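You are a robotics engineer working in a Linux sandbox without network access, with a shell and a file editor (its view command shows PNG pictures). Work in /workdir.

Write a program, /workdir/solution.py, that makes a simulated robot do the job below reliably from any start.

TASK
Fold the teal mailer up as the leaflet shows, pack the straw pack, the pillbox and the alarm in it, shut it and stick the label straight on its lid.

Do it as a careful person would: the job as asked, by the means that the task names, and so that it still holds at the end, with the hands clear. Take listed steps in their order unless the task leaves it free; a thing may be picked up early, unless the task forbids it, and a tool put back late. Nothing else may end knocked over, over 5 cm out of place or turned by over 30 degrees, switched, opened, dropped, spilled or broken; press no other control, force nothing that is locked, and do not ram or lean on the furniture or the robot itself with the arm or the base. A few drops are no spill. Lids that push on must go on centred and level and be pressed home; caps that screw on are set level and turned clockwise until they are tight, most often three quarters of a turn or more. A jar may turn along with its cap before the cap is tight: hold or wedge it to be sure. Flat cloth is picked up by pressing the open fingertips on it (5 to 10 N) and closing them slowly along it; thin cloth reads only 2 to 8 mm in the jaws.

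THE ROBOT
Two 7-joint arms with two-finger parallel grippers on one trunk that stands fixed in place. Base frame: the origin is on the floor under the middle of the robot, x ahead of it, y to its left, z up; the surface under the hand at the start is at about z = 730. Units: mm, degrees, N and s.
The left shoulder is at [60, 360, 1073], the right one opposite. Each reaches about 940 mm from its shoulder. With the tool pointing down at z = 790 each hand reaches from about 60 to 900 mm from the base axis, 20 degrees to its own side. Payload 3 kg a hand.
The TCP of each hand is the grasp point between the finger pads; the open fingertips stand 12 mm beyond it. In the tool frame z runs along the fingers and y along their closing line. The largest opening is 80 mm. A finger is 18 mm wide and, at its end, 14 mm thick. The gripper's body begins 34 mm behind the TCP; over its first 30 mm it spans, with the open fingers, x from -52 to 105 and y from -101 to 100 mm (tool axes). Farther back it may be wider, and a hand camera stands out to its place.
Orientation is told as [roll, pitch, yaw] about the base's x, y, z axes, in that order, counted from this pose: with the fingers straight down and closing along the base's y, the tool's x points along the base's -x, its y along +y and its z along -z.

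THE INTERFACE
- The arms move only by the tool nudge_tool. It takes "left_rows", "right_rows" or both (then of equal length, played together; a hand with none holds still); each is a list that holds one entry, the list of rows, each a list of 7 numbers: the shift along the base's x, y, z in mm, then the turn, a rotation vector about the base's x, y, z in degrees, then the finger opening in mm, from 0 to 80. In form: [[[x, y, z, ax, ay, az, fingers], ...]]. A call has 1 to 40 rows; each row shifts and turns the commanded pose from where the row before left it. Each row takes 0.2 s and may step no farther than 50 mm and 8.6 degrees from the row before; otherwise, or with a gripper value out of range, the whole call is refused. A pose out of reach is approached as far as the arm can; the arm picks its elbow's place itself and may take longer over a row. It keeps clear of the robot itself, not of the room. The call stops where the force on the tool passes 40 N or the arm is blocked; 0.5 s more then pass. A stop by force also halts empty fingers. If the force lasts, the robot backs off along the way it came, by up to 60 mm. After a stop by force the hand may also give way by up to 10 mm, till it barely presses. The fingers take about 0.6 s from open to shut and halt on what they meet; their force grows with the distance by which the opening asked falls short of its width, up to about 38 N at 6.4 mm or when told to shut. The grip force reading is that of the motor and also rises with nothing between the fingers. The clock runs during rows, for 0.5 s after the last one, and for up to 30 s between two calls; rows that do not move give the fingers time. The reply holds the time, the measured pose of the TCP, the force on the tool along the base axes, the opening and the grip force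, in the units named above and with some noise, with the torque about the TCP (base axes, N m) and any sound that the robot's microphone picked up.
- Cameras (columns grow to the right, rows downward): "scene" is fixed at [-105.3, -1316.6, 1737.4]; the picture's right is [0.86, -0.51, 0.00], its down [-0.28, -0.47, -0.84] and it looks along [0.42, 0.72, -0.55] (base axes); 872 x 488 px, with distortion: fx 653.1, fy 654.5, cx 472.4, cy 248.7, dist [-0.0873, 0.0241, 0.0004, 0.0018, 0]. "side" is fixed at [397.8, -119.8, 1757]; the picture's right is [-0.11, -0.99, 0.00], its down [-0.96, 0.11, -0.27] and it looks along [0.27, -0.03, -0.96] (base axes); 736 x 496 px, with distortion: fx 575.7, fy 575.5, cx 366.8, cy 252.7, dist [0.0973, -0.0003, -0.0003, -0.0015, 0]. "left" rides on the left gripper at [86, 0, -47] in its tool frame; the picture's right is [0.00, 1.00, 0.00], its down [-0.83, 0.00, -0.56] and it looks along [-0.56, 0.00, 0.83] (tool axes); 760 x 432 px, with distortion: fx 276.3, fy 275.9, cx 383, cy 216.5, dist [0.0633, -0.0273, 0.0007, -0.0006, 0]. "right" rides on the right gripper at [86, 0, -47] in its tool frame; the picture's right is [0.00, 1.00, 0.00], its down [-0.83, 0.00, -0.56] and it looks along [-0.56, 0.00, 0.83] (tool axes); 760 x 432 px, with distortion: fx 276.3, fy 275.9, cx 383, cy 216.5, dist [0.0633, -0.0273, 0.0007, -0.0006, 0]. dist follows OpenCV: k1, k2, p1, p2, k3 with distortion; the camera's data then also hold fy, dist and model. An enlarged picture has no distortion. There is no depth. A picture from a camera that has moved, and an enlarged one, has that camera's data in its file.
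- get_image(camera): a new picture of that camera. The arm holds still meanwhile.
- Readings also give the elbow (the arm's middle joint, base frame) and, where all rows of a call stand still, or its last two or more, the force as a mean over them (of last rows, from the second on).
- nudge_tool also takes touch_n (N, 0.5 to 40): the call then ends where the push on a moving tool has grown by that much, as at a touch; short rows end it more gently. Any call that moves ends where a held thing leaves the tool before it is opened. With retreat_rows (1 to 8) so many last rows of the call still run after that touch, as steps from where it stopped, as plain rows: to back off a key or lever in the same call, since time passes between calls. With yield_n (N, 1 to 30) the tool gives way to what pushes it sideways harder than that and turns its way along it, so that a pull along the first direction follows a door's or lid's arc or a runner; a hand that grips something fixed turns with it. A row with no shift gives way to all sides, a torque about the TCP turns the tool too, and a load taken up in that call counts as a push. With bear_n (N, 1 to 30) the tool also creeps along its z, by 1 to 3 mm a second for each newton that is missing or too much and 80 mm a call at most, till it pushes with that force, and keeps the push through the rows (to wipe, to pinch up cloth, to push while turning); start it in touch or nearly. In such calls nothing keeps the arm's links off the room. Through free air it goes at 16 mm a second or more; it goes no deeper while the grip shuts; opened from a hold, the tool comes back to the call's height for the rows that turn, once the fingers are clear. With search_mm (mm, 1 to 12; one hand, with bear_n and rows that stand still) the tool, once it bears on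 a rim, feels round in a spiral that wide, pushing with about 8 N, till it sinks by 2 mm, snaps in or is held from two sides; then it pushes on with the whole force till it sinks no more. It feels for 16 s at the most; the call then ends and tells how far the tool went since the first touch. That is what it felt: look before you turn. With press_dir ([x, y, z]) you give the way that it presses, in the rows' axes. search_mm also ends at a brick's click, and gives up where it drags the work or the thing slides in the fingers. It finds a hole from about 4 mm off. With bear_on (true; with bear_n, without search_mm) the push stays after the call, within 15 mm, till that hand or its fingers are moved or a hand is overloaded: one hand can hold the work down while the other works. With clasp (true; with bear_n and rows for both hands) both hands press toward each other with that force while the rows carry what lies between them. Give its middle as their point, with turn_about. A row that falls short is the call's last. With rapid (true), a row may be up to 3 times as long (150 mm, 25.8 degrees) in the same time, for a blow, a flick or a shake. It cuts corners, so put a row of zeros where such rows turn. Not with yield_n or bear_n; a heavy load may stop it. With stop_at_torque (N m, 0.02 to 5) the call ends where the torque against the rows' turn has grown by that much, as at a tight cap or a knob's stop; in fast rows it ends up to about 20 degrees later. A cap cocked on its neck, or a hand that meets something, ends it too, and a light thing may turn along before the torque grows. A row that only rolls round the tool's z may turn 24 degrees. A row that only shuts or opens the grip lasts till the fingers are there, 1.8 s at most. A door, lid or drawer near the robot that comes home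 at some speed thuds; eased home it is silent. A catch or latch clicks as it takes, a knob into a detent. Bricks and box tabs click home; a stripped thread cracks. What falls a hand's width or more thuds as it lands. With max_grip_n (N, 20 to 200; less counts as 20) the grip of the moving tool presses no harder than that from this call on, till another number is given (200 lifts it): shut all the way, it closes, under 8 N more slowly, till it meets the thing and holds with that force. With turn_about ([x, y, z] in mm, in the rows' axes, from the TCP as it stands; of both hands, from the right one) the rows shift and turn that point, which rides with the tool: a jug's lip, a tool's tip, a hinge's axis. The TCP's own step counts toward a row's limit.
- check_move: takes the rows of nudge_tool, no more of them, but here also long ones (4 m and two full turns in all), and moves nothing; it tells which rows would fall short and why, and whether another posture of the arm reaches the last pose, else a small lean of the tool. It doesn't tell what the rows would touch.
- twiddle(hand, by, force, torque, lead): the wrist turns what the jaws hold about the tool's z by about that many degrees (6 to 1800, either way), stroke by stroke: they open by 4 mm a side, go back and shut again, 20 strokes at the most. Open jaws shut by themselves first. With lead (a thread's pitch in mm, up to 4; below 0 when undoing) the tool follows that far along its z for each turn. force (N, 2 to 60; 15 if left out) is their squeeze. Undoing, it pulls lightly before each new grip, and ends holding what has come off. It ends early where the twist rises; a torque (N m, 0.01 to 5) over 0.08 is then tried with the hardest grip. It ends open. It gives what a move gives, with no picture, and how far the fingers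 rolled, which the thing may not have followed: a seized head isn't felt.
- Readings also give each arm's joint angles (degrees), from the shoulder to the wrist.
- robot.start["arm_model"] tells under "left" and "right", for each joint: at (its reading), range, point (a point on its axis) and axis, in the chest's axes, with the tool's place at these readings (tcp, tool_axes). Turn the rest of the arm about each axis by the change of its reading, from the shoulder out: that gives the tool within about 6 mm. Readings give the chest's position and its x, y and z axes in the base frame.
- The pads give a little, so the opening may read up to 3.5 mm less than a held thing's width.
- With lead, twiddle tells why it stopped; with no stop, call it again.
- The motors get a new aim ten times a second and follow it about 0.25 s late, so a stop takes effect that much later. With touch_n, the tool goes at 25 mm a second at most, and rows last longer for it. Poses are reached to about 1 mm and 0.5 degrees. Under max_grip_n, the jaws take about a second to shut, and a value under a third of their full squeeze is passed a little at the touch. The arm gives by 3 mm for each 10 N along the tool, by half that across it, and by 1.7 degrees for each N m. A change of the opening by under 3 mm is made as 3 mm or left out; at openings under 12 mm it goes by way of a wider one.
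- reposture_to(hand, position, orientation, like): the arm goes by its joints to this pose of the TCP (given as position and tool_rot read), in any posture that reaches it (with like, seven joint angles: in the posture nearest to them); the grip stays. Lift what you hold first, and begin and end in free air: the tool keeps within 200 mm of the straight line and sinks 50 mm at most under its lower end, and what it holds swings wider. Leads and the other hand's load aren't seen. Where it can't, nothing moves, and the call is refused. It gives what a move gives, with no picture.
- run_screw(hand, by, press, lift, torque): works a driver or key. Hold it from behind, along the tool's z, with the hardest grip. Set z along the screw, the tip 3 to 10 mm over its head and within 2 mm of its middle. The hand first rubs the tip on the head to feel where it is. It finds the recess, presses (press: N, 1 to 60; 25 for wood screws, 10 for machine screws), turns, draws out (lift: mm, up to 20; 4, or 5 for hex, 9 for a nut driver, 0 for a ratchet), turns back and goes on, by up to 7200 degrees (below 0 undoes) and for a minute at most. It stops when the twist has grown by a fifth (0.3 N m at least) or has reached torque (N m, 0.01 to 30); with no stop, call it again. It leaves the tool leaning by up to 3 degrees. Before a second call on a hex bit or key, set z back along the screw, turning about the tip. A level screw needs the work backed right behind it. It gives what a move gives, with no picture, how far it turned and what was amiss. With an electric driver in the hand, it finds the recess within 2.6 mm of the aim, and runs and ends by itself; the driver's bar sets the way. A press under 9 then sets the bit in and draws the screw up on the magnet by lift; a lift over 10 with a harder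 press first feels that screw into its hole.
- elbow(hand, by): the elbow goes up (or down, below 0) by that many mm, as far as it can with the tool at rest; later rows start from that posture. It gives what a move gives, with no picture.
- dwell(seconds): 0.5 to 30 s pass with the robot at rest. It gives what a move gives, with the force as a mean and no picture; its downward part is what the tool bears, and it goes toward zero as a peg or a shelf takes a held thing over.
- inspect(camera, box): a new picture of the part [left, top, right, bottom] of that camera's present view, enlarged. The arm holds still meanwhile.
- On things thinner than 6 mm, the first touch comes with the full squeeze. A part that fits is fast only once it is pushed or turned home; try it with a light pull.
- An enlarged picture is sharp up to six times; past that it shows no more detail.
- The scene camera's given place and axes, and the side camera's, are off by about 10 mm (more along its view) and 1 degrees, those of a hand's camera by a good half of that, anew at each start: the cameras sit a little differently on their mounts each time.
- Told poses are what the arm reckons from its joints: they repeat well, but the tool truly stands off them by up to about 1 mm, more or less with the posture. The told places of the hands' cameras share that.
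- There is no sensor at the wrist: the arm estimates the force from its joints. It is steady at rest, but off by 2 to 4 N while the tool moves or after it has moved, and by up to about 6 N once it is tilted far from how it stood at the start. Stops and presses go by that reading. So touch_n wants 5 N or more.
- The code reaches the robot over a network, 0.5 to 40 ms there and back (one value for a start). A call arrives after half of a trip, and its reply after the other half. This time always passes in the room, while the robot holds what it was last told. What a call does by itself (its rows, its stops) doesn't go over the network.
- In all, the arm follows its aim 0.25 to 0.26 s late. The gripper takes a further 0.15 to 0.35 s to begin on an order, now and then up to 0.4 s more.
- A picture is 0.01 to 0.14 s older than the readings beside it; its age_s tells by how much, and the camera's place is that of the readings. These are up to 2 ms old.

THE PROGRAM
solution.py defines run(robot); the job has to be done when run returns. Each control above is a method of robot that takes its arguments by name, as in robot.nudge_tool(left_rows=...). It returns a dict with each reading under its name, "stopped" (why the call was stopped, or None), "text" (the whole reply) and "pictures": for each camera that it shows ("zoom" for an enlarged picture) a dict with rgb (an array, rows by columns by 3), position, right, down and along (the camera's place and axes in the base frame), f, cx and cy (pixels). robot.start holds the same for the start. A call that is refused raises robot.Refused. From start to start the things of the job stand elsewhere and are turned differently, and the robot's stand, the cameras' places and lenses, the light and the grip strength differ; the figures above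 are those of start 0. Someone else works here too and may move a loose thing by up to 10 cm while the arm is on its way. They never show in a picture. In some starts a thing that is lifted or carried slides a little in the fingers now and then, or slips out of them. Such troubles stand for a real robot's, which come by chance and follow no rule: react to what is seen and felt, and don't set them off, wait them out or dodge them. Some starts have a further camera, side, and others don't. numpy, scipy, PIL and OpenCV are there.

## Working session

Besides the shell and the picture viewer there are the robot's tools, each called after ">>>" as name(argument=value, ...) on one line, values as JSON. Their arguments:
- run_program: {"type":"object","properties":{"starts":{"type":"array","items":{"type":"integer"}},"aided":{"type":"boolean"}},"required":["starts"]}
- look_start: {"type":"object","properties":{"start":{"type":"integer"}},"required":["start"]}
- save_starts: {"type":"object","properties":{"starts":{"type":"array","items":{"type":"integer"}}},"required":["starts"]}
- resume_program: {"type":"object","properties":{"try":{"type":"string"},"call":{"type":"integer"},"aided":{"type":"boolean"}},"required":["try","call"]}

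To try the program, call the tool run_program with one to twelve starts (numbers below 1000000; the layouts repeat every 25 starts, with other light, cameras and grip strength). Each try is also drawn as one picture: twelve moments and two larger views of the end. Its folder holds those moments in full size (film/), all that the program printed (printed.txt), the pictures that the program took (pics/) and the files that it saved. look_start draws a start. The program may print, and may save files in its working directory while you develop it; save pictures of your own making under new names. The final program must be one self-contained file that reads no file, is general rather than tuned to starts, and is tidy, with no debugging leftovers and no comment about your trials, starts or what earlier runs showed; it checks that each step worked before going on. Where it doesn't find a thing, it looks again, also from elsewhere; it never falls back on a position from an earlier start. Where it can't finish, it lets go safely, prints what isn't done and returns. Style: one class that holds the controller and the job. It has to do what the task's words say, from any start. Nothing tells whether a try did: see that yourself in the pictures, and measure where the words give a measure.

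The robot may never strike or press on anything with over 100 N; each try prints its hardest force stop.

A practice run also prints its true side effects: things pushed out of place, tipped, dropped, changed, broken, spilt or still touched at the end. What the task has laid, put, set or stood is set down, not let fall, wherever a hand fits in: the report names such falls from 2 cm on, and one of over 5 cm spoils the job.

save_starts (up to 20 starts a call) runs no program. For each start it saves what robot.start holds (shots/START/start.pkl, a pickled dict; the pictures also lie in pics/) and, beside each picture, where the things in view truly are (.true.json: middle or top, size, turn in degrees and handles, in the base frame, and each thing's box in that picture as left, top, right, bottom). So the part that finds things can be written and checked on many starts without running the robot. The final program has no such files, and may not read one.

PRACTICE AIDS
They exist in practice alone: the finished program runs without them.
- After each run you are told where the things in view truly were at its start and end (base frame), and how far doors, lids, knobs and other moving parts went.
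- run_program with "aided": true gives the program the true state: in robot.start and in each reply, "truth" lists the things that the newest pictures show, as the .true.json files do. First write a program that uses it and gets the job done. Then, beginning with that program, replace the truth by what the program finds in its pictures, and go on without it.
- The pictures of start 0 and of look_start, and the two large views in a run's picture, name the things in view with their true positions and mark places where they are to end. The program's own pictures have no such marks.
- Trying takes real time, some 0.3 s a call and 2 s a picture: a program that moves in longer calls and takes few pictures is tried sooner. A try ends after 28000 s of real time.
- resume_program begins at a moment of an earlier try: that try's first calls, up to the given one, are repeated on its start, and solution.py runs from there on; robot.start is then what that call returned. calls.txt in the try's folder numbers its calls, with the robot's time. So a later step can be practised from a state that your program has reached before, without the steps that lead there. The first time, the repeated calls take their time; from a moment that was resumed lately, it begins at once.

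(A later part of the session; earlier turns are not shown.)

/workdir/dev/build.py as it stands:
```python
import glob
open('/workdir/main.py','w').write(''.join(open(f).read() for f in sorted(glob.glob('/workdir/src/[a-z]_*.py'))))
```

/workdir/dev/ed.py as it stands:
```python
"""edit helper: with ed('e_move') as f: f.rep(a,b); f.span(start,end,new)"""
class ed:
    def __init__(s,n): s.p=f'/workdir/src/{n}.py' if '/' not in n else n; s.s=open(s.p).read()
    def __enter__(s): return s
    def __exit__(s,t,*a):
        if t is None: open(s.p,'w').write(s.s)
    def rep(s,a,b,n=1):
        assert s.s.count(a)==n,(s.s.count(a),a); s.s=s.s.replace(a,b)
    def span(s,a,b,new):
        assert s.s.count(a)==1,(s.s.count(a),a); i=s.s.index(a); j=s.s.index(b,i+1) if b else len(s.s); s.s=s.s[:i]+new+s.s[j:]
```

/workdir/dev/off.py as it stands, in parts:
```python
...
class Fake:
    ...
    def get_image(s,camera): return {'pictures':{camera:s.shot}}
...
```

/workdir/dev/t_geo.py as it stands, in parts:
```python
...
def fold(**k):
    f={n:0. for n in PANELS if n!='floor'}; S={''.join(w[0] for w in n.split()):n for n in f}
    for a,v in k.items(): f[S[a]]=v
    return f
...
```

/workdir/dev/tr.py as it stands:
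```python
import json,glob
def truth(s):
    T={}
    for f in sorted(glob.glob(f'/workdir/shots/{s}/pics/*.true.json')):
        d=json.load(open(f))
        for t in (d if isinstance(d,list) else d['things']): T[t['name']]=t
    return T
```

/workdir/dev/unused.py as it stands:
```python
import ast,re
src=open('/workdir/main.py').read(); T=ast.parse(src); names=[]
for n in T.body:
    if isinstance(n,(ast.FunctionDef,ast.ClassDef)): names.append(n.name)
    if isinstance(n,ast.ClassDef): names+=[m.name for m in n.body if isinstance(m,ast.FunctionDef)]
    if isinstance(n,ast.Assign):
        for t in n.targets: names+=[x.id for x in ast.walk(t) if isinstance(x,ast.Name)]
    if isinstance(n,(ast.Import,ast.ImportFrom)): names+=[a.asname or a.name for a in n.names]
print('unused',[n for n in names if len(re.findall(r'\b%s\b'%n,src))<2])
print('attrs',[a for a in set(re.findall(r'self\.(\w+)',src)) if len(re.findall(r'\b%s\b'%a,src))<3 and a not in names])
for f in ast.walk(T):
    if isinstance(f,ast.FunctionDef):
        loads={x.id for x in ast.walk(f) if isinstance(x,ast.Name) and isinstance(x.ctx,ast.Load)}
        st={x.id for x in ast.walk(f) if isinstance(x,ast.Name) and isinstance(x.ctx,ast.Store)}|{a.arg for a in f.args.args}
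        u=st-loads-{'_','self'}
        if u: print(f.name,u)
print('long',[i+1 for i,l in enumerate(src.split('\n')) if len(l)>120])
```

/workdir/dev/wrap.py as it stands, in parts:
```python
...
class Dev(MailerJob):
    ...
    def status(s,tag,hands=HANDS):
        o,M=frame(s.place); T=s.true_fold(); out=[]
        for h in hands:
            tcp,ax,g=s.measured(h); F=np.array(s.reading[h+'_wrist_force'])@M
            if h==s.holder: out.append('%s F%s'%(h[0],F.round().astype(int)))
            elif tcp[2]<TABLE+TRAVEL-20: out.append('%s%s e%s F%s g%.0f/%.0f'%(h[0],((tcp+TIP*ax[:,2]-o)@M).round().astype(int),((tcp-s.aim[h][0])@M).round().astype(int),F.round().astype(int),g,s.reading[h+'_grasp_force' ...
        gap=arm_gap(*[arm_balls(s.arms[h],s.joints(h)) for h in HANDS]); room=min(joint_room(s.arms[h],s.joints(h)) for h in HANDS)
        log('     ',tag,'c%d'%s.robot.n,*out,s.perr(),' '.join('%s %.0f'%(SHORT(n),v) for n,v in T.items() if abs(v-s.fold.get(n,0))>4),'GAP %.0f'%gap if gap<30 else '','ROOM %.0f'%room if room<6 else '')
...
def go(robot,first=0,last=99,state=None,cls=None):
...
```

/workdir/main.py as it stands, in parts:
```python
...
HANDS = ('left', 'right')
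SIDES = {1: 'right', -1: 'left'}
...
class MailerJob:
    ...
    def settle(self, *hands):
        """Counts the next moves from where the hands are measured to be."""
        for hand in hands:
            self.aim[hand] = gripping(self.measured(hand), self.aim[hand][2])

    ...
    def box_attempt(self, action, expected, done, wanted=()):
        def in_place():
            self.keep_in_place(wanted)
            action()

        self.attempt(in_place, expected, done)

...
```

>>> resume_program(try="095_start1498", call=450, aided=true)

```text
start 1498: the program ran to its end; ended at 1065 s after 20 calls; force stops 0; side effects: none; picture: runs/097_start1498/film.png
truly, at the start (base frame, mm): teal mailer middle [439.0, -27.0, 731.0], turned -69.0 degrees; straw pack middle [528.0, 374.0, 738.0], turned -150.0 degrees; teal mailer inside top [442.0, -25.0, 733.0], turned -69.0 degrees; pillbox middle [619.0, 284.0, 738.0], turned 9.0 degrees; alarm middle [478.0, 250.0, 737.0], turned -132.0 degrees; label middle [483.0, -383.0, 805.0], turned -64.0 degrees; label feeder middle [522.0, -364.0, 767.0], turned -64.0 degrees; teal mailer right inner wall middle [508.0, -207.0, 731.0], turned to -0.0 degrees (shut 90.0, open 0.0); teal mailer right wall top middle [496.0, -176.0, 731.0], turned to -0.0 degrees (shut 90.0, open 0.0); teal mailer right back ear middle [555.0, -102.0, 731.0], turned to 0.0 degrees (shut 90.0, open 0.0); teal mailer right outer wall middle [484.0, -143.0, 731.0], turned to -0.0 degrees (shut 90.0, open 0.0); teal mailer right lid wing middle [630.0, -65.0, 731.0], turned to 0.0 degrees (shut 90.0, open 0.0); teal mailer right front ear middle [403.0, -161.0, 731.0], turned to -0.0 degrees (shut 90.0, open 0.0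); teal mailer left inner wall middle [369.0, 154.0, 731.0], turned to -0.0 degrees (shut 90.0, open 0.0); teal mailer left wall top middle [381.0, 123.0, 731.0], turned to -0.0 degrees (shut 90.0, open 0.0); teal mailer left back ear middle [474.0, 108.0, 731.0], turned to 0.0 degrees (shut 90.0, open 0.0)
truly, at the end (base frame, mm): teal mailer middle [476.0, 1.0, 731.0], turned -89.0 degrees; straw pack middle [694.0, 461.0, 738.0], turned -90.0 degrees; teal mailer inside top [480.0, 1.0, 733.0], turned -89.0 degrees; pillbox middle [396.0, 508.0, 738.0], turned 0.0 degrees; alarm middle [604.0, 511.0, 737.0], turned -88.0 degrees; label middle [483.0, -383.0, 805.0], turned -64.0 degrees; teal mailer left lid wing middle [560.0, 83.0, 838.0], turned to 92.8 degrees (shut 90.0, open 0.0); teal mailer right lid wing middle [562.0, -78.0, 838.0], turned to 94.0 degrees (shut 90.0, open 0.0); teal mailer left wall top middle [475.0, 91.0, 794.0], turned to 91.5 degrees (shut 90.0, open 0.0); teal mailer right wall top middle [477.0, -89.0, 795.0], turned to 89.8 degrees (shut 90.0, open 0.0); teal mailer left outer wall middle [475.0, 95.0, 763.0], turned to 89.6 degrees (shut 90.0, open 0.0); teal mailer right outer wall middle [477.0, -92.0, 763.0], turned to 89.6 degrees (shut 90.0, open 0.0); teal mailer left inner wall middle [475.0, 87.0, 764.0], turned to 87.9 degrees (shut 90.0, open 0.0); teal mailer right inner wall middle [477.0, -85.0, 764.0], turned to 89.6 degrees (shut 90.0, open 0.0); teal mailer left back ear middle [504.0, 92.0, 762.0], turned to 89.4 degrees (shut 90.0, open 0.0); teal mailer left front ear middle [446.0, 91.0, 762.0], turned to 89.4 degrees (shut 90.0, open 0.0)
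truly, parts that move: teal mailer right inner wall turns from 90 (shut) to 0 (open) degrees: -0 at the start, -0 to 116.4 on the way, 89.6 at the end; teal mailer right wall top turns from 90 (shut) to 0 (open) degrees: -0 at the start, -0 to 91.3 on the way, 89.8 at the end; teal mailer right back ear turns from 90 (shut) to 0 (open) degrees: 0 at the start, -7.2 to 147.2 on the way, 89.4 at the end; teal mailer right outer wall turns from 90 (shut) to 0 (open) degrees: -0 at the start, -0.1 to 90.5 on the way, 89.6 at the end; teal mailer right lid wing turns from 90 (shut) to 0 (open) degrees: 0 at the start, -1.3 to 158.5 on the way, 94 at the end; teal mailer right front ear turns from 90 (shut) to 0 (open) degrees: -0 at the start, -23 to 155.3 on the way, 89.4 at the end; teal mailer left inner wall turns from 90 (shut) to 0 (open) degrees: -0 at the start, -0 to 107.9 on the way, 87.9 at the end; teal mailer left wall top turns from 90 (shut) to 0 (open) degrees: -0 at the start, -0 to 97.5 on the way, 91.5 at the end
(partial run: steps 12..12 only)
The mailer is folded, packed, shut and labelled.
```

```bash
cd /workdir; cat runs/097_start1498/log.txt; ls runs/097_start1498/pics | tail -20; awk '/^STEP 12/{f=1} /^STEP 13/{f=0} f' runs/093_start423/log.txt; sed -n '450,470p' runs/095_start1498/calls.txt | tr '\n' ';'; echo; tail -21 runs/097_start1498/calls.txt | tr '\n' ';'
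```

```text
STEP 12 fold the left wing call 450 t 1020.5
      pinch c455 r F[0 2 0] [-1.2 -0.3  0.3]   
      approach c457 l[-96  93  88] e[-1  1  0] F[-1  0  0] g80/0 r F[ 1 -2 -2] [-1.5 -0.5  0.6]   
      bend c458 l[-32  76 111] e[-2  1  0] F[-2  0  2] g41/1 r F[ 3 -1  0] [ 0.2  1.5 -1.2] llw 159 l -69  
      held c460 l[-32  76 111] e[-1  1  0] F[0 0 2] g40/0 r F[ 1 -1 -1] [-0.5  0.7 -0.3] llw 157 l -72  
      leave c461 l[-126   38  173] e[-1  2  0] F[ 0  1 -1] g40/0 r F[ 2 -1  0] [-1.2  0.5  0.1] llw 93  
      feel c464 r F[1 0 1] [-1.5  0.4  0.3]   
   look c470 t1064 [475.8   0.1 -89.4] err [-0.9  0.2 -0. ] share 0.95 fw 90/90 bw 89/90 *l -60/-62 tf 70/69 rlw 97/94 *llw 94/93 cpu 1
END call 470 t 1064.5 real 75
500_right.json
500_right.png
510_side.json
510_side.png
520_left.json
520_left.png
521_right.json
521_right.png
STEP 12 fold the left wing call 401 t 915.9
      pinch c405 r F[ 0 -1  0] [ 0.4 -0.4  0.2]   
      approach c407 l[-95  93  87] e[ 0  1 -1] F[-2  0  0] g80/0 r F[0 0 0] [ 0.2 -0.5  0.4]   
      bend c408 l[-31  76 111] e[ 0  1 -1] F[-4  2  1] g40/0 r F[ 3 -1  5] [ 2.4  1.4 -1.3] llw 158 l -69  
      leave c410 l[-125   36  173] e[ 1  0 -1] F[0 1 1] g40/0 r F[-1  0  2] [ 0.8 -0.4  0.2] llw 93  
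      feel c413 r F[-1 -1  3] [ 0.8 -0.4  0.2]   
   look c419 t959 [478.7   0.2 -90.4] err [0.7 0.3 0.4] share 0.94 fw 90/90 bw 89/90 *l -59/-61 tf 69/69 rlw 97/96 *llw 95/93 cpu 1
450 1020.5 s get_image;451 1023.6 s nudge_tool;452 1027.1 s reposture_to;453 1029.8 s nudge_tool;454 1031.1 s nudge_tool;455 1033.0 s nudge_tool;456 1035.9 s nudge_tool;457 1038.0 s nudge_tool;458 1043.5 s nudge_tool;459 1054.0 s dwell;460 1058.1 s nudge_tool;461 1058.8 s nudge_tool;462 1061.5 s nudge_tool;463 1062.2 s nudge_tool;464 1064.1 s nudge_tool;465 1065.2 s nudge_tool;466 1066.7 s nudge_tool;467 1068.3 s nudge_tool;468 1068.3 s get_image;469 1068.5 s get_image;470 1070.5 s nudge_tool;
450 1020.5 s get_image;451 1021.9 s nudge_tool;452 1024.4 s reposture_to;453 1026.9 s nudge_tool;454 1028.2 s nudge_tool;455 1030.1 s nudge_tool;456 1032.8 s nudge_tool;457 1034.9 s nudge_tool;458 1040.4 s nudge_tool;459 1051.0 s dwell;460 1051.0 s get_image;461 1054.3 s nudge_tool;462 1055.0 s nudge_tool;463 1057.7 s nudge_tool;464 1058.4 s nudge_tool;465 1060.3 s nudge_tool;466 1061.4 s nudge_tool;467 1062.9 s nudge_tool;468 1064.5 s nudge_tool;469 1064.5 s get_image;470 1064.7 s get_image;
```

```bash
cd /workdir; cat > solution.py <<'E'
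import sys; sys.path.insert(0,'/workdir/dev')
from wrap import *
class X(Dev):
    n=0
    def run(s):
        s.settle(*HANDS); super().run()
    def follow_path(s,side,path,*a):
        s.n+=1
        if s.n==1: s.place=s.place+[0,9,0]
        super().follow_path(side,path,*a)
    def wait(s,t):
        super().wait(t); s.robot.get_image(camera='side'); s.status('held')
def run(robot): go(robot,12,13,'095_start1498',X)
E
```

```text
(no output)
```

>>> resume_program(try="095_start1498", call=450, aided=true)

```text
start 1498: the program ran to its end; ended at 1064 s after 20 calls; force stops 0; side effects: none; picture: runs/098_start1498/film.png
truly, at the start (base frame, mm): teal mailer middle [439.0, -27.0, 731.0], turned -69.0 degrees; straw pack middle [528.0, 374.0, 738.0], turned -150.0 degrees; teal mailer inside top [442.0, -25.0, 733.0], turned -69.0 degrees; pillbox middle [619.0, 284.0, 738.0], turned 9.0 degrees; alarm middle [478.0, 250.0, 737.0], turned -132.0 degrees; label middle [483.0, -383.0, 805.0], turned -64.0 degrees; label feeder middle [522.0, -364.0, 767.0], turned -64.0 degrees; teal mailer right inner wall middle [508.0, -207.0, 731.0], turned to -0.0 degrees (shut 90.0, open 0.0); teal mailer right wall top middle [496.0, -176.0, 731.0], turned to -0.0 degrees (shut 90.0, open 0.0); teal mailer right back ear middle [555.0, -102.0, 731.0], turned to 0.0 degrees (shut 90.0, open 0.0); teal mailer right outer wall middle [484.0, -143.0, 731.0], turned to -0.0 degrees (shut 90.0, open 0.0); teal mailer right lid wing middle [630.0, -65.0, 731.0], turned to 0.0 degrees (shut 90.0, open 0.0); teal mailer right front ear middle [403.0, -161.0, 731.0], turned to -0.0 degrees (shut 90.0, open 0.0); teal mailer left inner wall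 middle [369.0, 154.0, 731.0], turned to -0.0 degrees (shut 90.0, open 0.0); teal mailer left wall top middle [381.0, 123.0, 731.0], turned to -0.0 degrees (shut 90.0, open 0.0); teal mailer left back ear middle [474.0, 108.0, 731.0], turned to 0.0 degrees (shut 90.0, open 0.0)
truly, at the end (base frame, mm): teal mailer middle [475.0, 1.0, 731.0], turned -89.0 degrees; straw pack middle [694.0, 461.0, 738.0], turned -90.0 degrees; teal mailer inside top [479.0, 1.0, 733.0], turned -89.0 degrees; pillbox middle [396.0, 508.0, 738.0], turned 0.0 degrees; alarm middle [604.0, 511.0, 737.0], turned -88.0 degrees; label middle [483.0, -383.0, 805.0], turned -64.0 degrees; teal mailer right lid wing middle [560.0, -78.0, 839.0], turned to 94.0 degrees (shut 90.0, open 0.0); teal mailer left lid wing middle [558.0, 84.0, 839.0], turned to 89.9 degrees (shut 90.0, open 0.0); teal mailer right wall top middle [476.0, -89.0, 795.0], turned to 89.7 degrees (shut 90.0, open 0.0); teal mailer left wall top middle [474.0, 91.0, 794.0], turned to 91.4 degrees (shut 90.0, open 0.0); teal mailer right outer wall middle [477.0, -93.0, 763.0], turned to 89.6 degrees (shut 90.0, open 0.0); teal mailer right inner wall middle [476.0, -85.0, 764.0], turned to 89.6 degrees (shut 90.0, open 0.0); teal mailer right front ear middle [448.0, -90.0, 762.0], turned to 89.4 degrees (shut 90.0, open 0.0); teal mailer left outer wall middle [474.0, 94.0, 763.0], turned to 89.6 degrees (shut 90.0, open 0.0); teal mailer right back ear middle [505.0, -89.0, 761.0], turned to 89.4 degrees (shut 90.0, open 0.0); teal mailer left inner wall middle [474.0, 87.0, 764.0], turned to 88.0 degrees (shut 90.0, open 0.0)
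truly, parts that move: teal mailer right inner wall turns from 90 (shut) to 0 (open) degrees: -0 at the start, -0 to 89.6 on the way, 89.6 at the end; teal mailer right wall top turns from 90 (shut) to 0 (open) degrees: -0 at the start, -0 to 89.9 on the way, 89.7 at the end; teal mailer right back ear turns from 90 (shut) to 0 (open) degrees: 0 at the start, 0 to 89.4 on the way, 89.4 at the end; teal mailer right outer wall turns from 90 (shut) to 0 (open) degrees: -0 at the start, -0 to 89.6 on the way, 89.6 at the end; teal mailer right lid wing turns from 90 (shut) to 0 (open) degrees: 0 at the start, 0 to 94.1 on the way, 94 at the end; teal mailer right front ear turns from 90 (shut) to 0 (open) degrees: -0 at the start, -0 to 89.5 on the way, 89.4 at the end; teal mailer left inner wall turns from 90 (shut) to 0 (open) degrees: -0 at the start, -0 to 88 on the way, 88 at the end; teal mailer left wall top turns from 90 (shut) to 0 (open) degrees: -0 at the start, -0 to 91.6 on the way, 91.4 at the end
(partial run: steps 12..12 only)
The mailer is folded, packed, shut and labelled.
```

```bash
cd /workdir; cat runs/098_start1498/log.txt
```

```text
STEP 12 fold the left wing call 450 t 1020.5
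      pinch c455 r F[ 0 -2  0] [-1.9 -0.3  0.3]   
      approach c457 l[-95  93  88] e[0 1 0] F[-1  0  0] g80/0 r F[ 0 -1 -2] [-1.9 -0.3  0.4]   
      bend c458 l[-32  76 111] e[-1  1  0] F[-2  0  2] g40/0 r F[ 3 -2  0] [ 9.3 -0.5 -0.1] llw 150 l -69  
      held c460 l[-32  76 112] e[-1  1  0] F[-2  0  2] g40/0 r F[ 2 -2  0] [ 8.9 -0.2 -0.4] llw 151 l -69  
      leave c461 l[-126   37  173] e[ 0  1 -1] F[ 0  1 -1] g40/0 r F[ 2 -2  0] [ 7.5 -0.5  0.6] llw 90  
      feel c464 r F[ 1 -2  1] [ 7.5 -0.5  0.6]   
   look c470 t1064 [475.4   0.  -89.2] err [-1.   0.2  0.1] share 0.94 fw 90/90 bw 90/90 *l -60/-62 tf 70/69 rlw 98/94 *llw 91/90 cpu 1
END call 470 t 1064.0 real 64
```

```bash
cd /workdir; sed -i 's/\[0,9,0\]/[0,21,0]/' solution.py
```

```text
(no output)
```

>>> resume_program(try="095_start1498", call=450, aided=true)

```text
start 1498: the program ran to its end; ended at 1108 s after 39 calls; force stops 0; side effects: none; picture: runs/099_start1498/film.png
truly, at the start (base frame, mm): teal mailer middle [439.0, -27.0, 731.0], turned -69.0 degrees; straw pack middle [528.0, 374.0, 738.0], turned -150.0 degrees; teal mailer inside top [442.0, -25.0, 733.0], turned -69.0 degrees; pillbox middle [619.0, 284.0, 738.0], turned 9.0 degrees; alarm middle [478.0, 250.0, 737.0], turned -132.0 degrees; label middle [483.0, -383.0, 805.0], turned -64.0 degrees; label feeder middle [522.0, -364.0, 767.0], turned -64.0 degrees; teal mailer right inner wall middle [508.0, -207.0, 731.0], turned to -0.0 degrees (shut 90.0, open 0.0); teal mailer right wall top middle [496.0, -176.0, 731.0], turned to -0.0 degrees (shut 90.0, open 0.0); teal mailer right back ear middle [555.0, -102.0, 731.0], turned to 0.0 degrees (shut 90.0, open 0.0); teal mailer right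 outer wall middle [484.0, -143.0, 731.0], turned to -0.0 degrees (shut 90.0, open 0.0); teal mailer right lid wing middle [630.0, -65.0, 731.0], turned to 0.0 degrees (shut 90.0, open 0.0); teal mailer right front ear middle [403.0, -161.0, 731.0], turned to -0.0 degrees (shut 90.0, open 0.0); teal mailer left inner wall middle [369.0, 154.0, 731.0], turned to -0.0 degrees (shut 90.0, open 0.0); teal mailer left wall top middle [381.0, 123.0, 731.0], turned to -0.0 degrees (shut 90.0, open 0.0); teal mailer left back ear middle [474.0, 108.0, 731.0], turned to 0.0 degrees (shut 90.0, open 0.0)
truly, at the end (base frame, mm): teal mailer middle [475.0, 1.0, 731.0], turned -89.0 degrees; straw pack middle [694.0, 461.0, 738.0], turned -90.0 degrees; teal mailer inside top [479.0, 1.0, 733.0], turned -89.0 degrees; pillbox middle [396.0, 508.0, 738.0], turned 0.0 degrees; alarm middle [604.0, 511.0, 737.0], turned -88.0 degrees; label middle [483.0, -383.0, 805.0], turned -64.0 degrees; teal mailer left lid wing middle [558.0, 82.0, 838.0], turned to 95.2 degrees (shut 90.0, open 0.0); teal mailer right lid wing middle [560.0, -78.0, 838.0], turned to 94.0 degrees (shut 90.0, open 0.0); teal mailer left wall top middle [473.0, 91.0, 794.0], turned to 91.3 degrees (shut 90.0, open 0.0); teal mailer right wall top middle [476.0, -89.0, 795.0], turned to 89.7 degrees (shut 90.0, open 0.0); teal mailer left outer wall middle [473.0, 95.0, 763.0], turned to 89.6 degrees (shut 90.0, open 0.0); teal mailer right outer wall middle [476.0, -92.0, 763.0], turned to 89.6 degrees (shut 90.0, open 0.0); teal mailer left inner wall middle [473.0, 87.0, 764.0], turned to 88.0 degrees (shut 90.0, open 0.0); teal mailer right inner wall middle [476.0, -85.0, 764.0], turned to 89.7 degrees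 (shut 90.0, open 0.0); teal mailer left back ear middle [502.0, 92.0, 762.0], turned to 89.4 degrees (shut 90.0, open 0.0); teal mailer left front ear middle [444.0, 91.0, 762.0], turned to 89.4 degrees (shut 90.0, open 0.0)
truly, parts that move: teal mailer right inner wall turns from 90 (shut) to 0 (open) degrees: -0 at the start, -0 to 89.7 on the way, 89.7 at the end; teal mailer right wall top turns from 90 (shut) to 0 (open) degrees: -0 at the start, -0 to 89.9 on the way, 89.7 at the end; teal mailer right back ear turns from 90 (shut) to 0 (open) degrees: 0 at the start, 0 to 89.5 on the way, 89.4 at the end; teal mailer right outer wall turns from 90 (shut) to 0 (open) degrees: -0 at the start, -0 to 89.6 on the way, 89.6 at the end; teal mailer right lid wing turns from 90 (shut) to 0 (open) degrees: 0 at the start, 0 to 94.1 on the way, 94 at the end; teal mailer right front ear turns from 90 (shut) to 0 (open) degrees: -0 at the start, -0 to 89.5 on the way, 89.4 at the end; teal mailer left inner wall turns from 90 (shut) to 0 (open) degrees: -0 at the start, -0 to 88 on the way, 88 at the end; teal mailer left wall top turns from 90 (shut) to 0 (open) degrees: -0 at the start, -0 to 91.6 on the way, 91.3 at the end
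(partial run: steps 12..12 only)
The mailer is folded, packed, shut and labelled.
```

```bash
cd /workdir; cat runs/099_start1498/log.txt
```

```text
STEP 12 fold the left wing call 450 t 1020.5
      pinch c455 r F[0 0 0] [-1.5 -0.4  0.6]   
      approach c457 l[-95  94  87] e[ 0  1 -1] F[0 0 0] g80/0 r F[ 0 -1 -2] [-1.5 -0.5  0.6]   
      bend c458 l[-31  76 111] e[0 1 0] F[0 0 0] g40/0 r F[ 2 -1 -1] [19.5 -0.6  0.6]   
      held c460 l[-31  76 111] e[0 1 0] F[0 0 0] g40/0 r F[ 2 -1  0] [19.5 -0.6  0.6]   
      leave c461 l[-125   37  173] e[ 0  1 -1] F[ 1  0 -1] g40/0 r F[ 1 -1 -1] [19.5 -0.6  0.6]   
      feel c464 r F[ 1 -1  0] [19.1 -0.4  0.3]   
   look c470 t1065 [475.    0.7 -89. ] err [-0.3  0.5 -0. ] share 0.94 fw 91/90 bw 90/90 *l -61/-62 tf 70/69 rlw 97/94 *llw -0/0 cpu 1
      pinch c474 r F[-1  0  1] [-0.4 -0.6  0.1]   
      approach c476 l[-95  93  86] e[ 0  1 -2] F[ 1  1 -1] g80/0 r F[ 1  0 -2] [-0.8 -0.4 -0.2]   
      bend c477 l[-32  76 111] e[-1  1 -1] F[-2  0  2] g40/0 r F[ 3  1 -1] [ 1.3  0.5 -1.4] llw 160 l -70  
      held c479 l[-32  76 111] e[-1  1 -1] F[-1  0  1] g40/0 r F[ 3  1 -1] [ 0.9  0.4 -1.1] llw 160 l -70  
      leave c480 l[-126   38  172] e[-1  2 -1] F[ 0  1 -1] g40/0 r F[ 3  1 -1] [-0.4 -0.6  0.1] llw 95  
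      feel c483 r F[ 1 -1 -1] [-0.4 -0.6  0.1]   
   look c489 t1108 [474.6   0.4 -89. ] err [-0.6 -0.1 -0. ] share 0.94 fw 91/90 bw 89/90 *l -61/-62 tf 70/69 rlw 97/94 *llw 96/95 cpu 1
END call 489 t 1107.8 real 106
```

```bash
cd /workdir; cat > solution.py <<'E'
import sys; sys.path.insert(0,'/workdir/dev')
from wrap import *
class X(Dev):
    n=0
    def run(s):
        s.settle(*HANDS); super().run()
    def follow_path(s,side,path,*a):
        s.n+=1
        if s.n==1: path={**path,'bend':(path['bend'][0][:-2],6,5)}
        super().follow_path(side,path,*a)
    def wait(s,t):
        super().wait(t); s.robot.get_image(camera='side'); s.status('held')
def run(robot): go(robot,12,13,'095_start1498',X)
E
```

```text
(no output)
```

>>> resume_program(try="095_start1498", call=450, aided=true)

```text
start 1498: the program ran to its end; ended at 1108 s after 39 calls; force stops 0; side effects: none; picture: runs/100_start1498/film.png
truly, at the start (base frame, mm): teal mailer middle [439.0, -27.0, 731.0], turned -69.0 degrees; straw pack middle [528.0, 374.0, 738.0], turned -150.0 degrees; teal mailer inside top [442.0, -25.0, 733.0], turned -69.0 degrees; pillbox middle [619.0, 284.0, 738.0], turned 9.0 degrees; alarm middle [478.0, 250.0, 737.0], turned -132.0 degrees; label middle [483.0, -383.0, 805.0], turned -64.0 degrees; label feeder middle [522.0, -364.0, 767.0], turned -64.0 degrees; teal mailer right inner wall middle [508.0, -207.0, 731.0], turned to -0.0 degrees (shut 90.0, open 0.0); teal mailer right wall top middle [496.0, -176.0, 731.0], turned to -0.0 degrees (shut 90.0, open 0.0); teal mailer right back ear middle [555.0, -102.0, 731.0], turned to 0.0 degrees (shut 90.0, open 0.0); teal mailer right outer wall middle [484.0, -143.0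, 731.0], turned to -0.0 degrees (shut 90.0, open 0.0); teal mailer right lid wing middle [630.0, -65.0, 731.0], turned to 0.0 degrees (shut 90.0, open 0.0); teal mailer right front ear middle [403.0, -161.0, 731.0], turned to -0.0 degrees (shut 90.0, open 0.0); teal mailer left inner wall middle [369.0, 154.0, 731.0], turned to -0.0 degrees (shut 90.0, open 0.0); teal mailer left wall top middle [381.0, 123.0, 731.0], turned to -0.0 degrees (shut 90.0, open 0.0); teal mailer left back ear middle [474.0, 108.0, 731.0], turned to 0.0 degrees (shut 90.0, open 0.0)
truly, at the end (base frame, mm): teal mailer middle [475.0, 1.0, 731.0], turned -89.0 degrees; straw pack middle [694.0, 461.0, 738.0], turned -90.0 degrees; teal mailer inside top [479.0, 1.0, 733.0], turned -89.0 degrees; pillbox middle [396.0, 508.0, 738.0], turned 0.0 degrees; alarm middle [604.0, 511.0, 737.0], turned -88.0 degrees; label middle [483.0, -383.0, 805.0], turned -64.0 degrees; teal mailer left lid wing middle [558.0, 83.0, 838.0], turned to 92.3 degrees (shut 90.0, open 0.0); teal mailer right lid wing middle [560.0, -78.0, 838.0], turned to 93.8 degrees (shut 90.0, open 0.0); teal mailer left wall top middle [473.0, 91.0, 794.0], turned to 91.3 degrees (shut 90.0, open 0.0); teal mailer right wall top middle [476.0, -89.0, 795.0], turned to 89.7 degrees (shut 90.0, open 0.0); teal mailer left outer wall middle [473.0, 95.0, 763.0], turned to 89.6 degrees (shut 90.0, open 0.0); teal mailer right outer wall middle [476.0, -92.0, 763.0], turned to 89.6 degrees (shut 90.0, open 0.0); teal mailer left inner wall middle [473.0, 87.0, 764.0], turned to 88.0 degrees (shut 90.0, open 0.0); teal mailer right inner wall middle [476.0, -85.0, 764.0], turned to 89.7 degrees (shut 90.0, open 0.0); teal mailer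 left back ear middle [502.0, 92.0, 762.0], turned to 89.4 degrees (shut 90.0, open 0.0); teal mailer left front ear middle [444.0, 91.0, 762.0], turned to 89.4 degrees (shut 90.0, open 0.0)
truly, parts that move: teal mailer right inner wall turns from 90 (shut) to 0 (open) degrees: -0 at the start, -0 to 89.7 on the way, 89.7 at the end; teal mailer right wall top turns from 90 (shut) to 0 (open) degrees: -0 at the start, -0 to 89.9 on the way, 89.7 at the end; teal mailer right back ear turns from 90 (shut) to 0 (open) degrees: 0 at the start, 0 to 89.4 on the way, 89.4 at the end; teal mailer right outer wall turns from 90 (shut) to 0 (open) degrees: -0 at the start, -0 to 89.6 on the way, 89.6 at the end; teal mailer right lid wing turns from 90 (shut) to 0 (open) degrees: 0 at the start, 0 to 94.1 on the way, 93.8 at the end; teal mailer right front ear turns from 90 (shut) to 0 (open) degrees: -0 at the start, -0 to 89.5 on the way, 89.4 at the end; teal mailer left inner wall turns from 90 (shut) to 0 (open) degrees: -0 at the start, -0 to 88 on the way, 88 at the end; teal mailer left wall top turns from 90 (shut) to 0 (open) degrees: -0 at the start, -0 to 91.6 on the way, 91.3 at the end
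(partial run: steps 12..12 only)
The mailer is folded, packed, shut and labelled.
```

```bash
cd /workdir; cat runs/100_start1498/log.txt
```

```text
STEP 12 fold the left wing call 450 t 1020.5
      pinch c455 r F[ 1  1 -1] [-1.5 -0.6  0.3]   
      approach c457 l[-95  94  88] e[0 1 0] F[ 0 -1 -1] g80/0 r F[ 0  0 -2] [-1.8 -0.5  0.1]   
      bend c458 l[-41  69 122] e[-1  2 -1] F[-3  0  0] g40/0 r F[ 3 -1  0] [ 0.1 -0.3 -0.8] llw 143  
      held c460 l[-41  69 122] e[-1  2  0] F[-2  0 -1] g40/1 r F[ 3 -1  0] [ 0.1 -0.3 -0.8] llw 142  
      leave c461 l[-126   37  174] e[0 1 0] F[ 1  0 -1] g40/0 r F[ 1 -1  0] [-1.9 -1.3  0.3] llw 84  
      feel c464 r F[ 1 -1  1] [-1.9 -1.3  0.3]   
   look c470 t1065 [474.8   0.3 -89.4] err [-0.7  0.2 -0. ] share 0.94 fw 91/90 bw 90/90 *l -58/-59 tf 70/69 rlw 97/94 *llw 87/84 cpu 1
      pinch c474 r F[ 0  0 -1] [-1.1 -0.2  0.1]   
      approach c476 l[-84  59 138] e[ 0 -1  1] F[0 0 0] g40/0 r F[ 1  0 -2] [-1.2 -0.2  0.2]   
      bend c477 l[-32  75 112] e[-1  0  1] F[-1 -1  0] g40/0 r F[ 4 -1 -1] [ 0.2  0.6 -0.8] llw 159 l -68  
      held c479 l[-32  75 112] e[-1  0  1] F[ 0 -1  0] g40/0 r F[ 2 -1 -3] [-0.1  0.6 -0.2] llw 155 l -71  
      leave c480 l[-126   36  174] e[-1  0  0] F[ 1  0 -1] g40/0 r F[ 0  0 -3] [-0.8 -0.4  0.4] llw 92  
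      feel c483 r F[0 1 0] [-0.8 -0.4  0.4]   
   look c489 t1108 [474.4   0.3 -89.1] err [-0.7  0.1 -0. ] share 0.95 fw 90/90 bw 89/90 *l -61/-62 tf 70/69 rlw 97/94 *llw 94/92 cpu 1
END call 489 t 1108.2 real 128
```

```bash
cd /workdir/dev; cat > e98.py <<'E'
from ed import ed
with ed('h_job') as f:
    f.rep('''        wing = f'{SIDES[side]} lid wing'
        self.box_attempt(action, {wing: 92, 'lid': self.fold['lid']}, lambda: self.fold[wing] > 89.5)''',
'''        wing, bars = f'{SIDES[side]} lid wing', iter((89.5, 89.5, 87))
        self.box_attempt(action, {wing: 92, 'lid': self.fold['lid']}, lambda: self.fold[wing] > next(bars, 84))''')
E
python e98.py && python build.py && python unused.py; cd ..; for r in runs/095_* runs/094_*; do echo "== $r"; cut -c1-200 $r/printed.txt; done; grep -v "nudge_tool$\|get_image$\|reposture_to$\|dwell$" runs/095_start1254/calls.txt runs/095_start1339/calls.txt | head
```

```text
unused ['__init__']
attrs []
long []
== runs/095_start1200
The mailer is folded, packed, shut and labelled.
== runs/095_start1227
Interrupted: the item slipped out of the fingers
The mailer is folded, packed, shut and labelled.
== runs/095_start1254
The mailer is folded, packed, shut and labelled.
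== runs/095_start1281
The mailer is folded, packed, shut and labelled.
== runs/095_start1310
Interrupted: the item slipped out of the fingers
Interrupted: the item slipped out of the fingers
Interrupted: the item slipped out of the fingers
Interrupted: the alarm is not in sight
The mailer is folded, packed, shut and labelled.
== runs/095_start1339
The mailer is folded, packed, shut and labelled.
== runs/095_start1365
The mailer is folded, packed, shut and labelled.
== runs/095_start1391
Interrupted: the item slipped out of the fingers
The mailer is folded, packed, shut and labelled.
== runs/095_start1419
The mailer is folded, packed, shut and labelled.
== runs/095_start1445
The mailer is folded, packed, shut and labelled.
== runs/095_start1472
The mailer is folded, packed, shut and labelled.
== runs/095_start1498
Interrupted: stopped in row 20 (left hand): the force on the tool changed by as much as was asked; the commanded pose now lies on the row's line, as far along as the tool got
Interrupted: stopped in row 22 (left hand): the force on the tool changed by as much as was asked; the commanded pose now lies on the row's line, as far along as the tool got
Interrupted: stopped in row 21 (left hand): the force on the tool changed by as much as was asked; the commanded pose now lies on the row's line, as far along as the tool got
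Interrupted: stopped in row 21 (left hand): the force on the tool changed by as much as was asked; the commanded pose now lies on the row's line, as far along as the tool got
Interrupted: stopped in row 21 (left hand): the force on the tool changed by as much as was asked; the commanded pose now lies on the row's line, as far along as the tool got
Gave up (no success in 5 tries). Not done: shut the lid; stick the label on; smooth the label down.
== runs/094_start424
The mailer is folded, packed, shut and labelled.
== runs/094_start501
Interrupted: the item slipped out of the fingers
The mailer is folded, packed, shut and labelled.
== runs/094_start503
The mailer is folded, packed, shut and labelled.
== runs/094_start505
The mailer is folded, packed, shut and labelled.
== runs/094_start507
The mailer is folded, packed, shut and labelled.
== runs/094_start508
The mailer is folded, packed, shut and labelled.
== runs/094_start509
The mailer is folded, packed, shut and labelled.
== runs/094_start511
The mailer is folded, packed, shut and labelled.
== runs/094_start512
The mailer is folded, packed, shut and labelled.
== runs/094_start513
The mailer is folded, packed, shut and labelled.
== runs/094_start517
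Interrupted: the item slipped out of the fingers
Gave up (the controller broke the call off; the robot may have moved). Not done: smooth the label down.
== runs/094_start518
The mailer is folded, packed, shut and labelled.
```

```bash
cd /workdir; for d in runs/092_* runs/093_*; do awk -v d=$d '/^STEP/{s=$0} /STOP/ && !/as much as was asked/{print d, substr(s,1,40), substr($0,1,150); getline; print "      ->", substr($0,1,130)}' $d/log.txt; done | head -80
```

```text
runs/092_start209 STEP 17 shut the lid call 492 t 1065.5       STOP call 504 stopped in row 5 (left hand): the held thing left the tool; the commanded pose is now the measured one
      ->       bear c506 l[ 15 -42  70] e[0 0 4] F[-3 -4 12] g46/0 r F[ 0 -1 19] [-1.5 -0.9  0.2] l 92 tf 88 riw 86 rlw 91  
runs/092_start300 STEP 9 roll the left side over call 281        STOP call 289 stopped in row 3 (left hand): the force on the tool passed its limit at 40 N (the readings are from after the stop); the commanded
      ->    INTERRUPTED stopped in row 3 (left hand): the force on the tool passed its limit at 40 N (the readings are from  ['park:1835', 
runs/092_start300 STEP 9 roll the left side over call 281        STOP call 297 stopped in row 4 (left hand): the force on the tool passed its limit at 40 N (the readings are from after the stop); the commanded
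      ->    INTERRUPTED stopped in row 4 (left hand): the force on the tool passed its limit at 40 N (the readings are from  ['park:1835', 
runs/092_start300 STEP 9 roll the left side over call 281        STOP call 305 stopped in row 4 (left hand): the force on the tool passed its limit at 40 N (the readings are from after the stop); the commanded
      ->    INTERRUPTED stopped in row 4 (left hand): the force on the tool passed its limit at 40 N (the readings are from  ['park:1835', 
runs/092_start300 STEP 9 roll the left side over call 281        STOP call 313 stopped in row 3 (left hand): the force on the tool passed its limit at 40 N (the readings are from after the stop); the commanded
      ->    INTERRUPTED stopped in row 3 (left hand): the force on the tool passed its limit at 40 N (the readings are from  ['park:1835', 
runs/092_start300 STEP 9 roll the left side over call 281        STOP call 324 stopped in row 4 (left hand): the force on the tool passed its limit at 40 N (the readings are from after the stop); the commanded
      ->    INTERRUPTED stopped in row 4 (left hand): the force on the tool passed its limit at 40 N (the readings are from  ['park:1835', 
runs/092_start300 STEP 9 roll the left side over call 281        STOP call 332 stopped in row 4 (left hand): the force on the tool passed its limit at 40 N (the readings are from after the stop); the commanded
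      ->    INTERRUPTED stopped in row 4 (left hand): the force on the tool passed its limit at 40 N (the readings are from  ['park:1835', 
runs/092_start300 STEP 9 roll the left side over call 281        STOP call 340 stopped in row 4 (left hand): the force on the tool passed its limit at 40 N (the readings are from after the stop); the commanded
      ->    INTERRUPTED stopped in row 4 (left hand): the force on the tool passed its limit at 40 N (the readings are from  ['park:1835', 
runs/092_start300 STEP 9 roll the left side over call 281        STOP call 348 stopped in row 4 (left hand): the force on the tool passed its limit at 56 N (the readings are from after the stop); the commanded
      ->    INTERRUPTED stopped in row 4 (left hand): the force on the tool passed its limit at 56 N (the readings are from  ['park:1835', 
runs/092_start300 STEP 10 fold the tuck flap call 381 t 80       STOP call 385 stopped in row 4 (left hand): the force on the tool passed its limit at 44 N (the readings are from after the stop); the commanded
      ->    INTERRUPTED stopped in row 4 (left hand): the force on the tool passed its limit at 44 N (the readings are from  ['park:1835', 
runs/092_start302 STEP 1 make room call 13 t 15.4       STOP call 27 stopped in row 5 (left hand): the held thing left the tool; the commanded pose is now the measured one
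      ->       feel c27 l[-513   44   23] e[0 0 0] F[-1  1 -1] g23/0 [ 0.4 -0.7 -0.1]   
runs/092_start302 STEP 1 make room call 13 t 15.4       STOP call 60 stopped in row 4 (left hand): the held thing left the tool; the commanded pose is now the measured one
      ->    INTERRUPTED the item slipped out of the fingers ['park:1836', 'set_down:1818', 'check_hold:1804']
runs/092_start303 STEP 17 shut the lid call 468 t 1032.0       STOP call 480 stopped in row 5 (left hand): the held thing left the tool; the commanded pose is now the measured one
      ->       bear c482 l[ 15 -42  70] e[0 0 4] F[-4 -5 13] g45/0 r F[-1 -1 20] [-0.6  0.  -0.3] l 92 tf 88 riw 86  
runs/092_start304 STEP 18 stick the label on call 487 t 10       STOP call 548 stopped in row 12 (left hand): the force on the tool passed its limit at 51 N (the readings are from after the stop) (hand on the 
      ->       SHORT call 548 right row 12 (row 12: joint 1 at its end (1 is at the shoulder); short by 15.0 mm and 3.0 degrees)
runs/092_start304 STEP 18 stick the label on call 487 t 10       STOP call 552 stopped in row 12 (left hand): the force on the tool passed its limit at 42 N (the readings are from after the stop) (hand on the 
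      ->       SHORT call 552 right row 12 (row 12: joint 1 at its end (1 is at the shoulder); short by 18.0 mm and 3.0 degrees)
runs/092_start305 STEP 17 shut the lid call 461 t 1033.6       STOP call 473 stopped in row 4 (left hand): the held thing left the tool; the commanded pose is now the measured one
      ->       bear c475 l[ 15 -42  70] e[0 0 4] F[-3 -3 12] g45/0 r F[-1 -3 19] [-0.3  0.7  0.5] l 92 tf 88 riw 85  
runs/092_start307 STEP 17 shut the lid call 474 t 1033.7       STOP call 486 stopped in row 6 (left hand): the held thing left the tool; the commanded pose is now the measured one
      ->       bear c488 l[ 15 -42  70] e[0 0 4] F[-2 -3 12] g45/0 r F[ 1 -2 19] [-1.5 -0.5 -0. ] l 92 tf 88 riw 86 rlw 92  
runs/093_start302 STEP 1 make room call 13 t 16.7       STOP call 47 stopped in row 9 (left hand): the held thing left the tool; the commanded pose is now the measured one
      ->       SOUND call 47 heard: thud
runs/093_start302 STEP 17 shut the lid call 516 t 1147.2       STOP call 529 stopped in row 6 (left hand): the held thing left the tool; the commanded pose is now the measured one
      ->       bear c531 l[ 15 -42  70] e[0 0 4] F[-4 -3 11] g45/0 r F[ 1 -3 20] [ 0.3 -0.3  0.2] l 92 tf 88 riw 85 rlw 94  
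runs/093_start304 STEP 2 raise the front wall call 34 t 84       STOP call 43 stopped in row 7 (right hand): the force on the tool passed its limit at 40 N (the readings are from after the stop); the commande
      ->       felt {'left': np.float64(0.1), 'right': np.float64(-0.0)} [7.0, 10.9]
runs/093_start406 STEP 17 shut the lid call 492 t 1075.0       STOP call 505 stopped in row 5 (left hand): the held thing left the tool; the commanded pose is now the measured one
      ->       bear c507 l[ 16 -42  69] e[0 0 4] F[-2 -5 11] g45/0 r F[ 1  0 20] [-0.5  1.  -0.3] l 92 tf 88 riw 86 rlw 91  
runs/093_start414 STEP 15 pack the alarm call 440 t 972.8       STOP call 452 stopped in row 4 (left hand): the held thing left the tool; the commanded pose is now the measured one
      ->    INTERRUPTED the item slipped out of the fingers ['in_place:2022', 'pack:1911', 'check_hold:1855']
runs/093_start414 STEP 17 shut the lid call 504 t 1078.2       STOP call 516 stopped in row 5 (left hand): the held thing left the tool; the commanded pose is now the measured one
      ->       bear c518 l[ 15 -42  69] e[0 0 4] F[ 0 -4 12] g44/0 r F[ 1 -2 21] [0.  1.  0.2] l 92 tf 88  
runs/093_start420 STEP 2 raise the front wall call 54 t 11       STOP call 62 stopped in row 6 (left hand): the force on the tool passed its limit at 40 N (the readings are from after the stop); the commanded
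      ->       felt {'left': np.float64(-0.1), 'right': np.float64(-0.7)} [7.0, 1.4]
runs/093_start421 STEP 17 shut the lid call 451 t 989.7       STOP call 464 stopped in row 5 (left hand): the held thing left the tool; the commanded pose is now the measured one
      ->       bear c466 l[ 15 -42  69] e[0 0 4] F[-3 -3 12] g45/0 r F[ 0 -1 19] [-0.4  0.4  0.3] l 92 tf 88 riw 85  
runs/093_start422 STEP 17 shut the lid call 538 t 1150.9       STOP call 550 stopped in row 4 (left hand): the held thing left the tool; the commanded pose is now the measured one
      ->       bear c552 l[ 16 -42  69] e[0 0 4] F[-1 -3 11] g45/0 r F[ 1 -3 19] [-1.2  1.2  0.2] l 92 tf 88 riw 85 rlw 93  
runs/093_start424 STEP 8 roll the right side over call 325       STOP call 347 stopped in row 3 (right hand): the force on the tool passed its limit at 40 N (the readings are from after the stop); the commande
      ->       bear c348 r[ 90 -21  23] e[ 0  0 10] F[ 5 -7 30] g10/9 [ 1.4  2.5 -0.1] row 90 riw 119 rwt 59  
runs/093_start424 STEP 13 pack the straw pack call 472 t 1       STOP call 485 stopped in row 5 (left hand): the held thing left the tool; the commanded pose is now the measured one
      ->    INTERRUPTED the item slipped out of the fingers ['in_place:2022', 'pack:1911', 'check_hold:1855']
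runs/093_start424 STEP 15 pack the alarm call 543 t 1204.0       STOP call 554 stopped in row 19 (left hand): the held thing left the tool; the commanded pose is now the measured one
      ->       SOUND call 554 heard: thud
runs/093_start424 STEP 17 shut the lid call 592 t 1283.8       STOP call 605 stopped in row 5 (left hand): the held thing left the tool; the commanded pose is now the measured one
      ->       bear c607 l[ 16 -42  69] e[0 0 4] F[-2 -1 11] g45/0 r F[ 1 -2 20] [-0.5  1.7  0.8] l 92 tf 88  
```

```bash
cd /workdir/dev; export OMP_NUM_THREADS=1 OPENBLAS_NUM_THREADS=1; python dry.py 3 2>&1 | tail -5; cd ..; cp main.py solution.py; cp main.py dev/main_101.py; diff dev/main_095.py main.py
```

```text
3 edge 334 wall [404   0 -90] tray [540 140 -90] lid [500  40 -90] t 1088 real 47
   1 make room:  | park pillb [654 534   0]
   2 raise the front wall:  | push [404.   0. -90.]
   18 stick the label on: fix r -10 | 
895c895
< def wing_path():
---
> def wing_path(upright=False):
912,914c912,916
<     return dict(approach=([hook(66, 70, 32, 80), hook(58, -22, 32, 80), hook(47, -22, 32, 80)], 20, 8),
<                 bend=([swung(*angles) for angles in bend], 6, 5),
<                 leave=([swung(135, -5), swung(110, -2), swung(85), hook(16, 44, 43, 40), hook(60, 90, 35, 40)], 12, 8))
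---
>     under = [hook(66, 70, 32, 80), hook(58, -22, 32, 80), hook(47, -22, 32, 80)]
>     beside = [hook(60, 90, 35, 40), hook(16, 44, 43, 40)]
>     return dict(approach=(beside if upright else under, 20, 8),
>                 bend=([swung(*angles) for angles in bend if angles[0] > 70 or not upright], 6, 5),
>                 leave=([swung(135, -5), swung(110, -2), swung(85)] + beside[::-1], 12, 8))
2192a2195
>         """A wing must stay at least square to the lid, or it lands on the side wall when that is shut."""
2193a2197
>             path = wing_path(self.fold[wing] > 72)
2197,2198c2201,2202
<         path, wing = wing_path(), f'{SIDES[side]} lid wing'
<         self.box_attempt(action, {wing: 92, 'lid': self.fold['lid']}, lambda: self.fold[wing] > 75)
---
>         wing, bars = f'{SIDES[side]} lid wing', iter((89.5, 89.5, 87))
>         self.box_attempt(action, {wing: 92, 'lid': self.fold['lid']}, lambda: self.fold[wing] > next(bars, 84))
```

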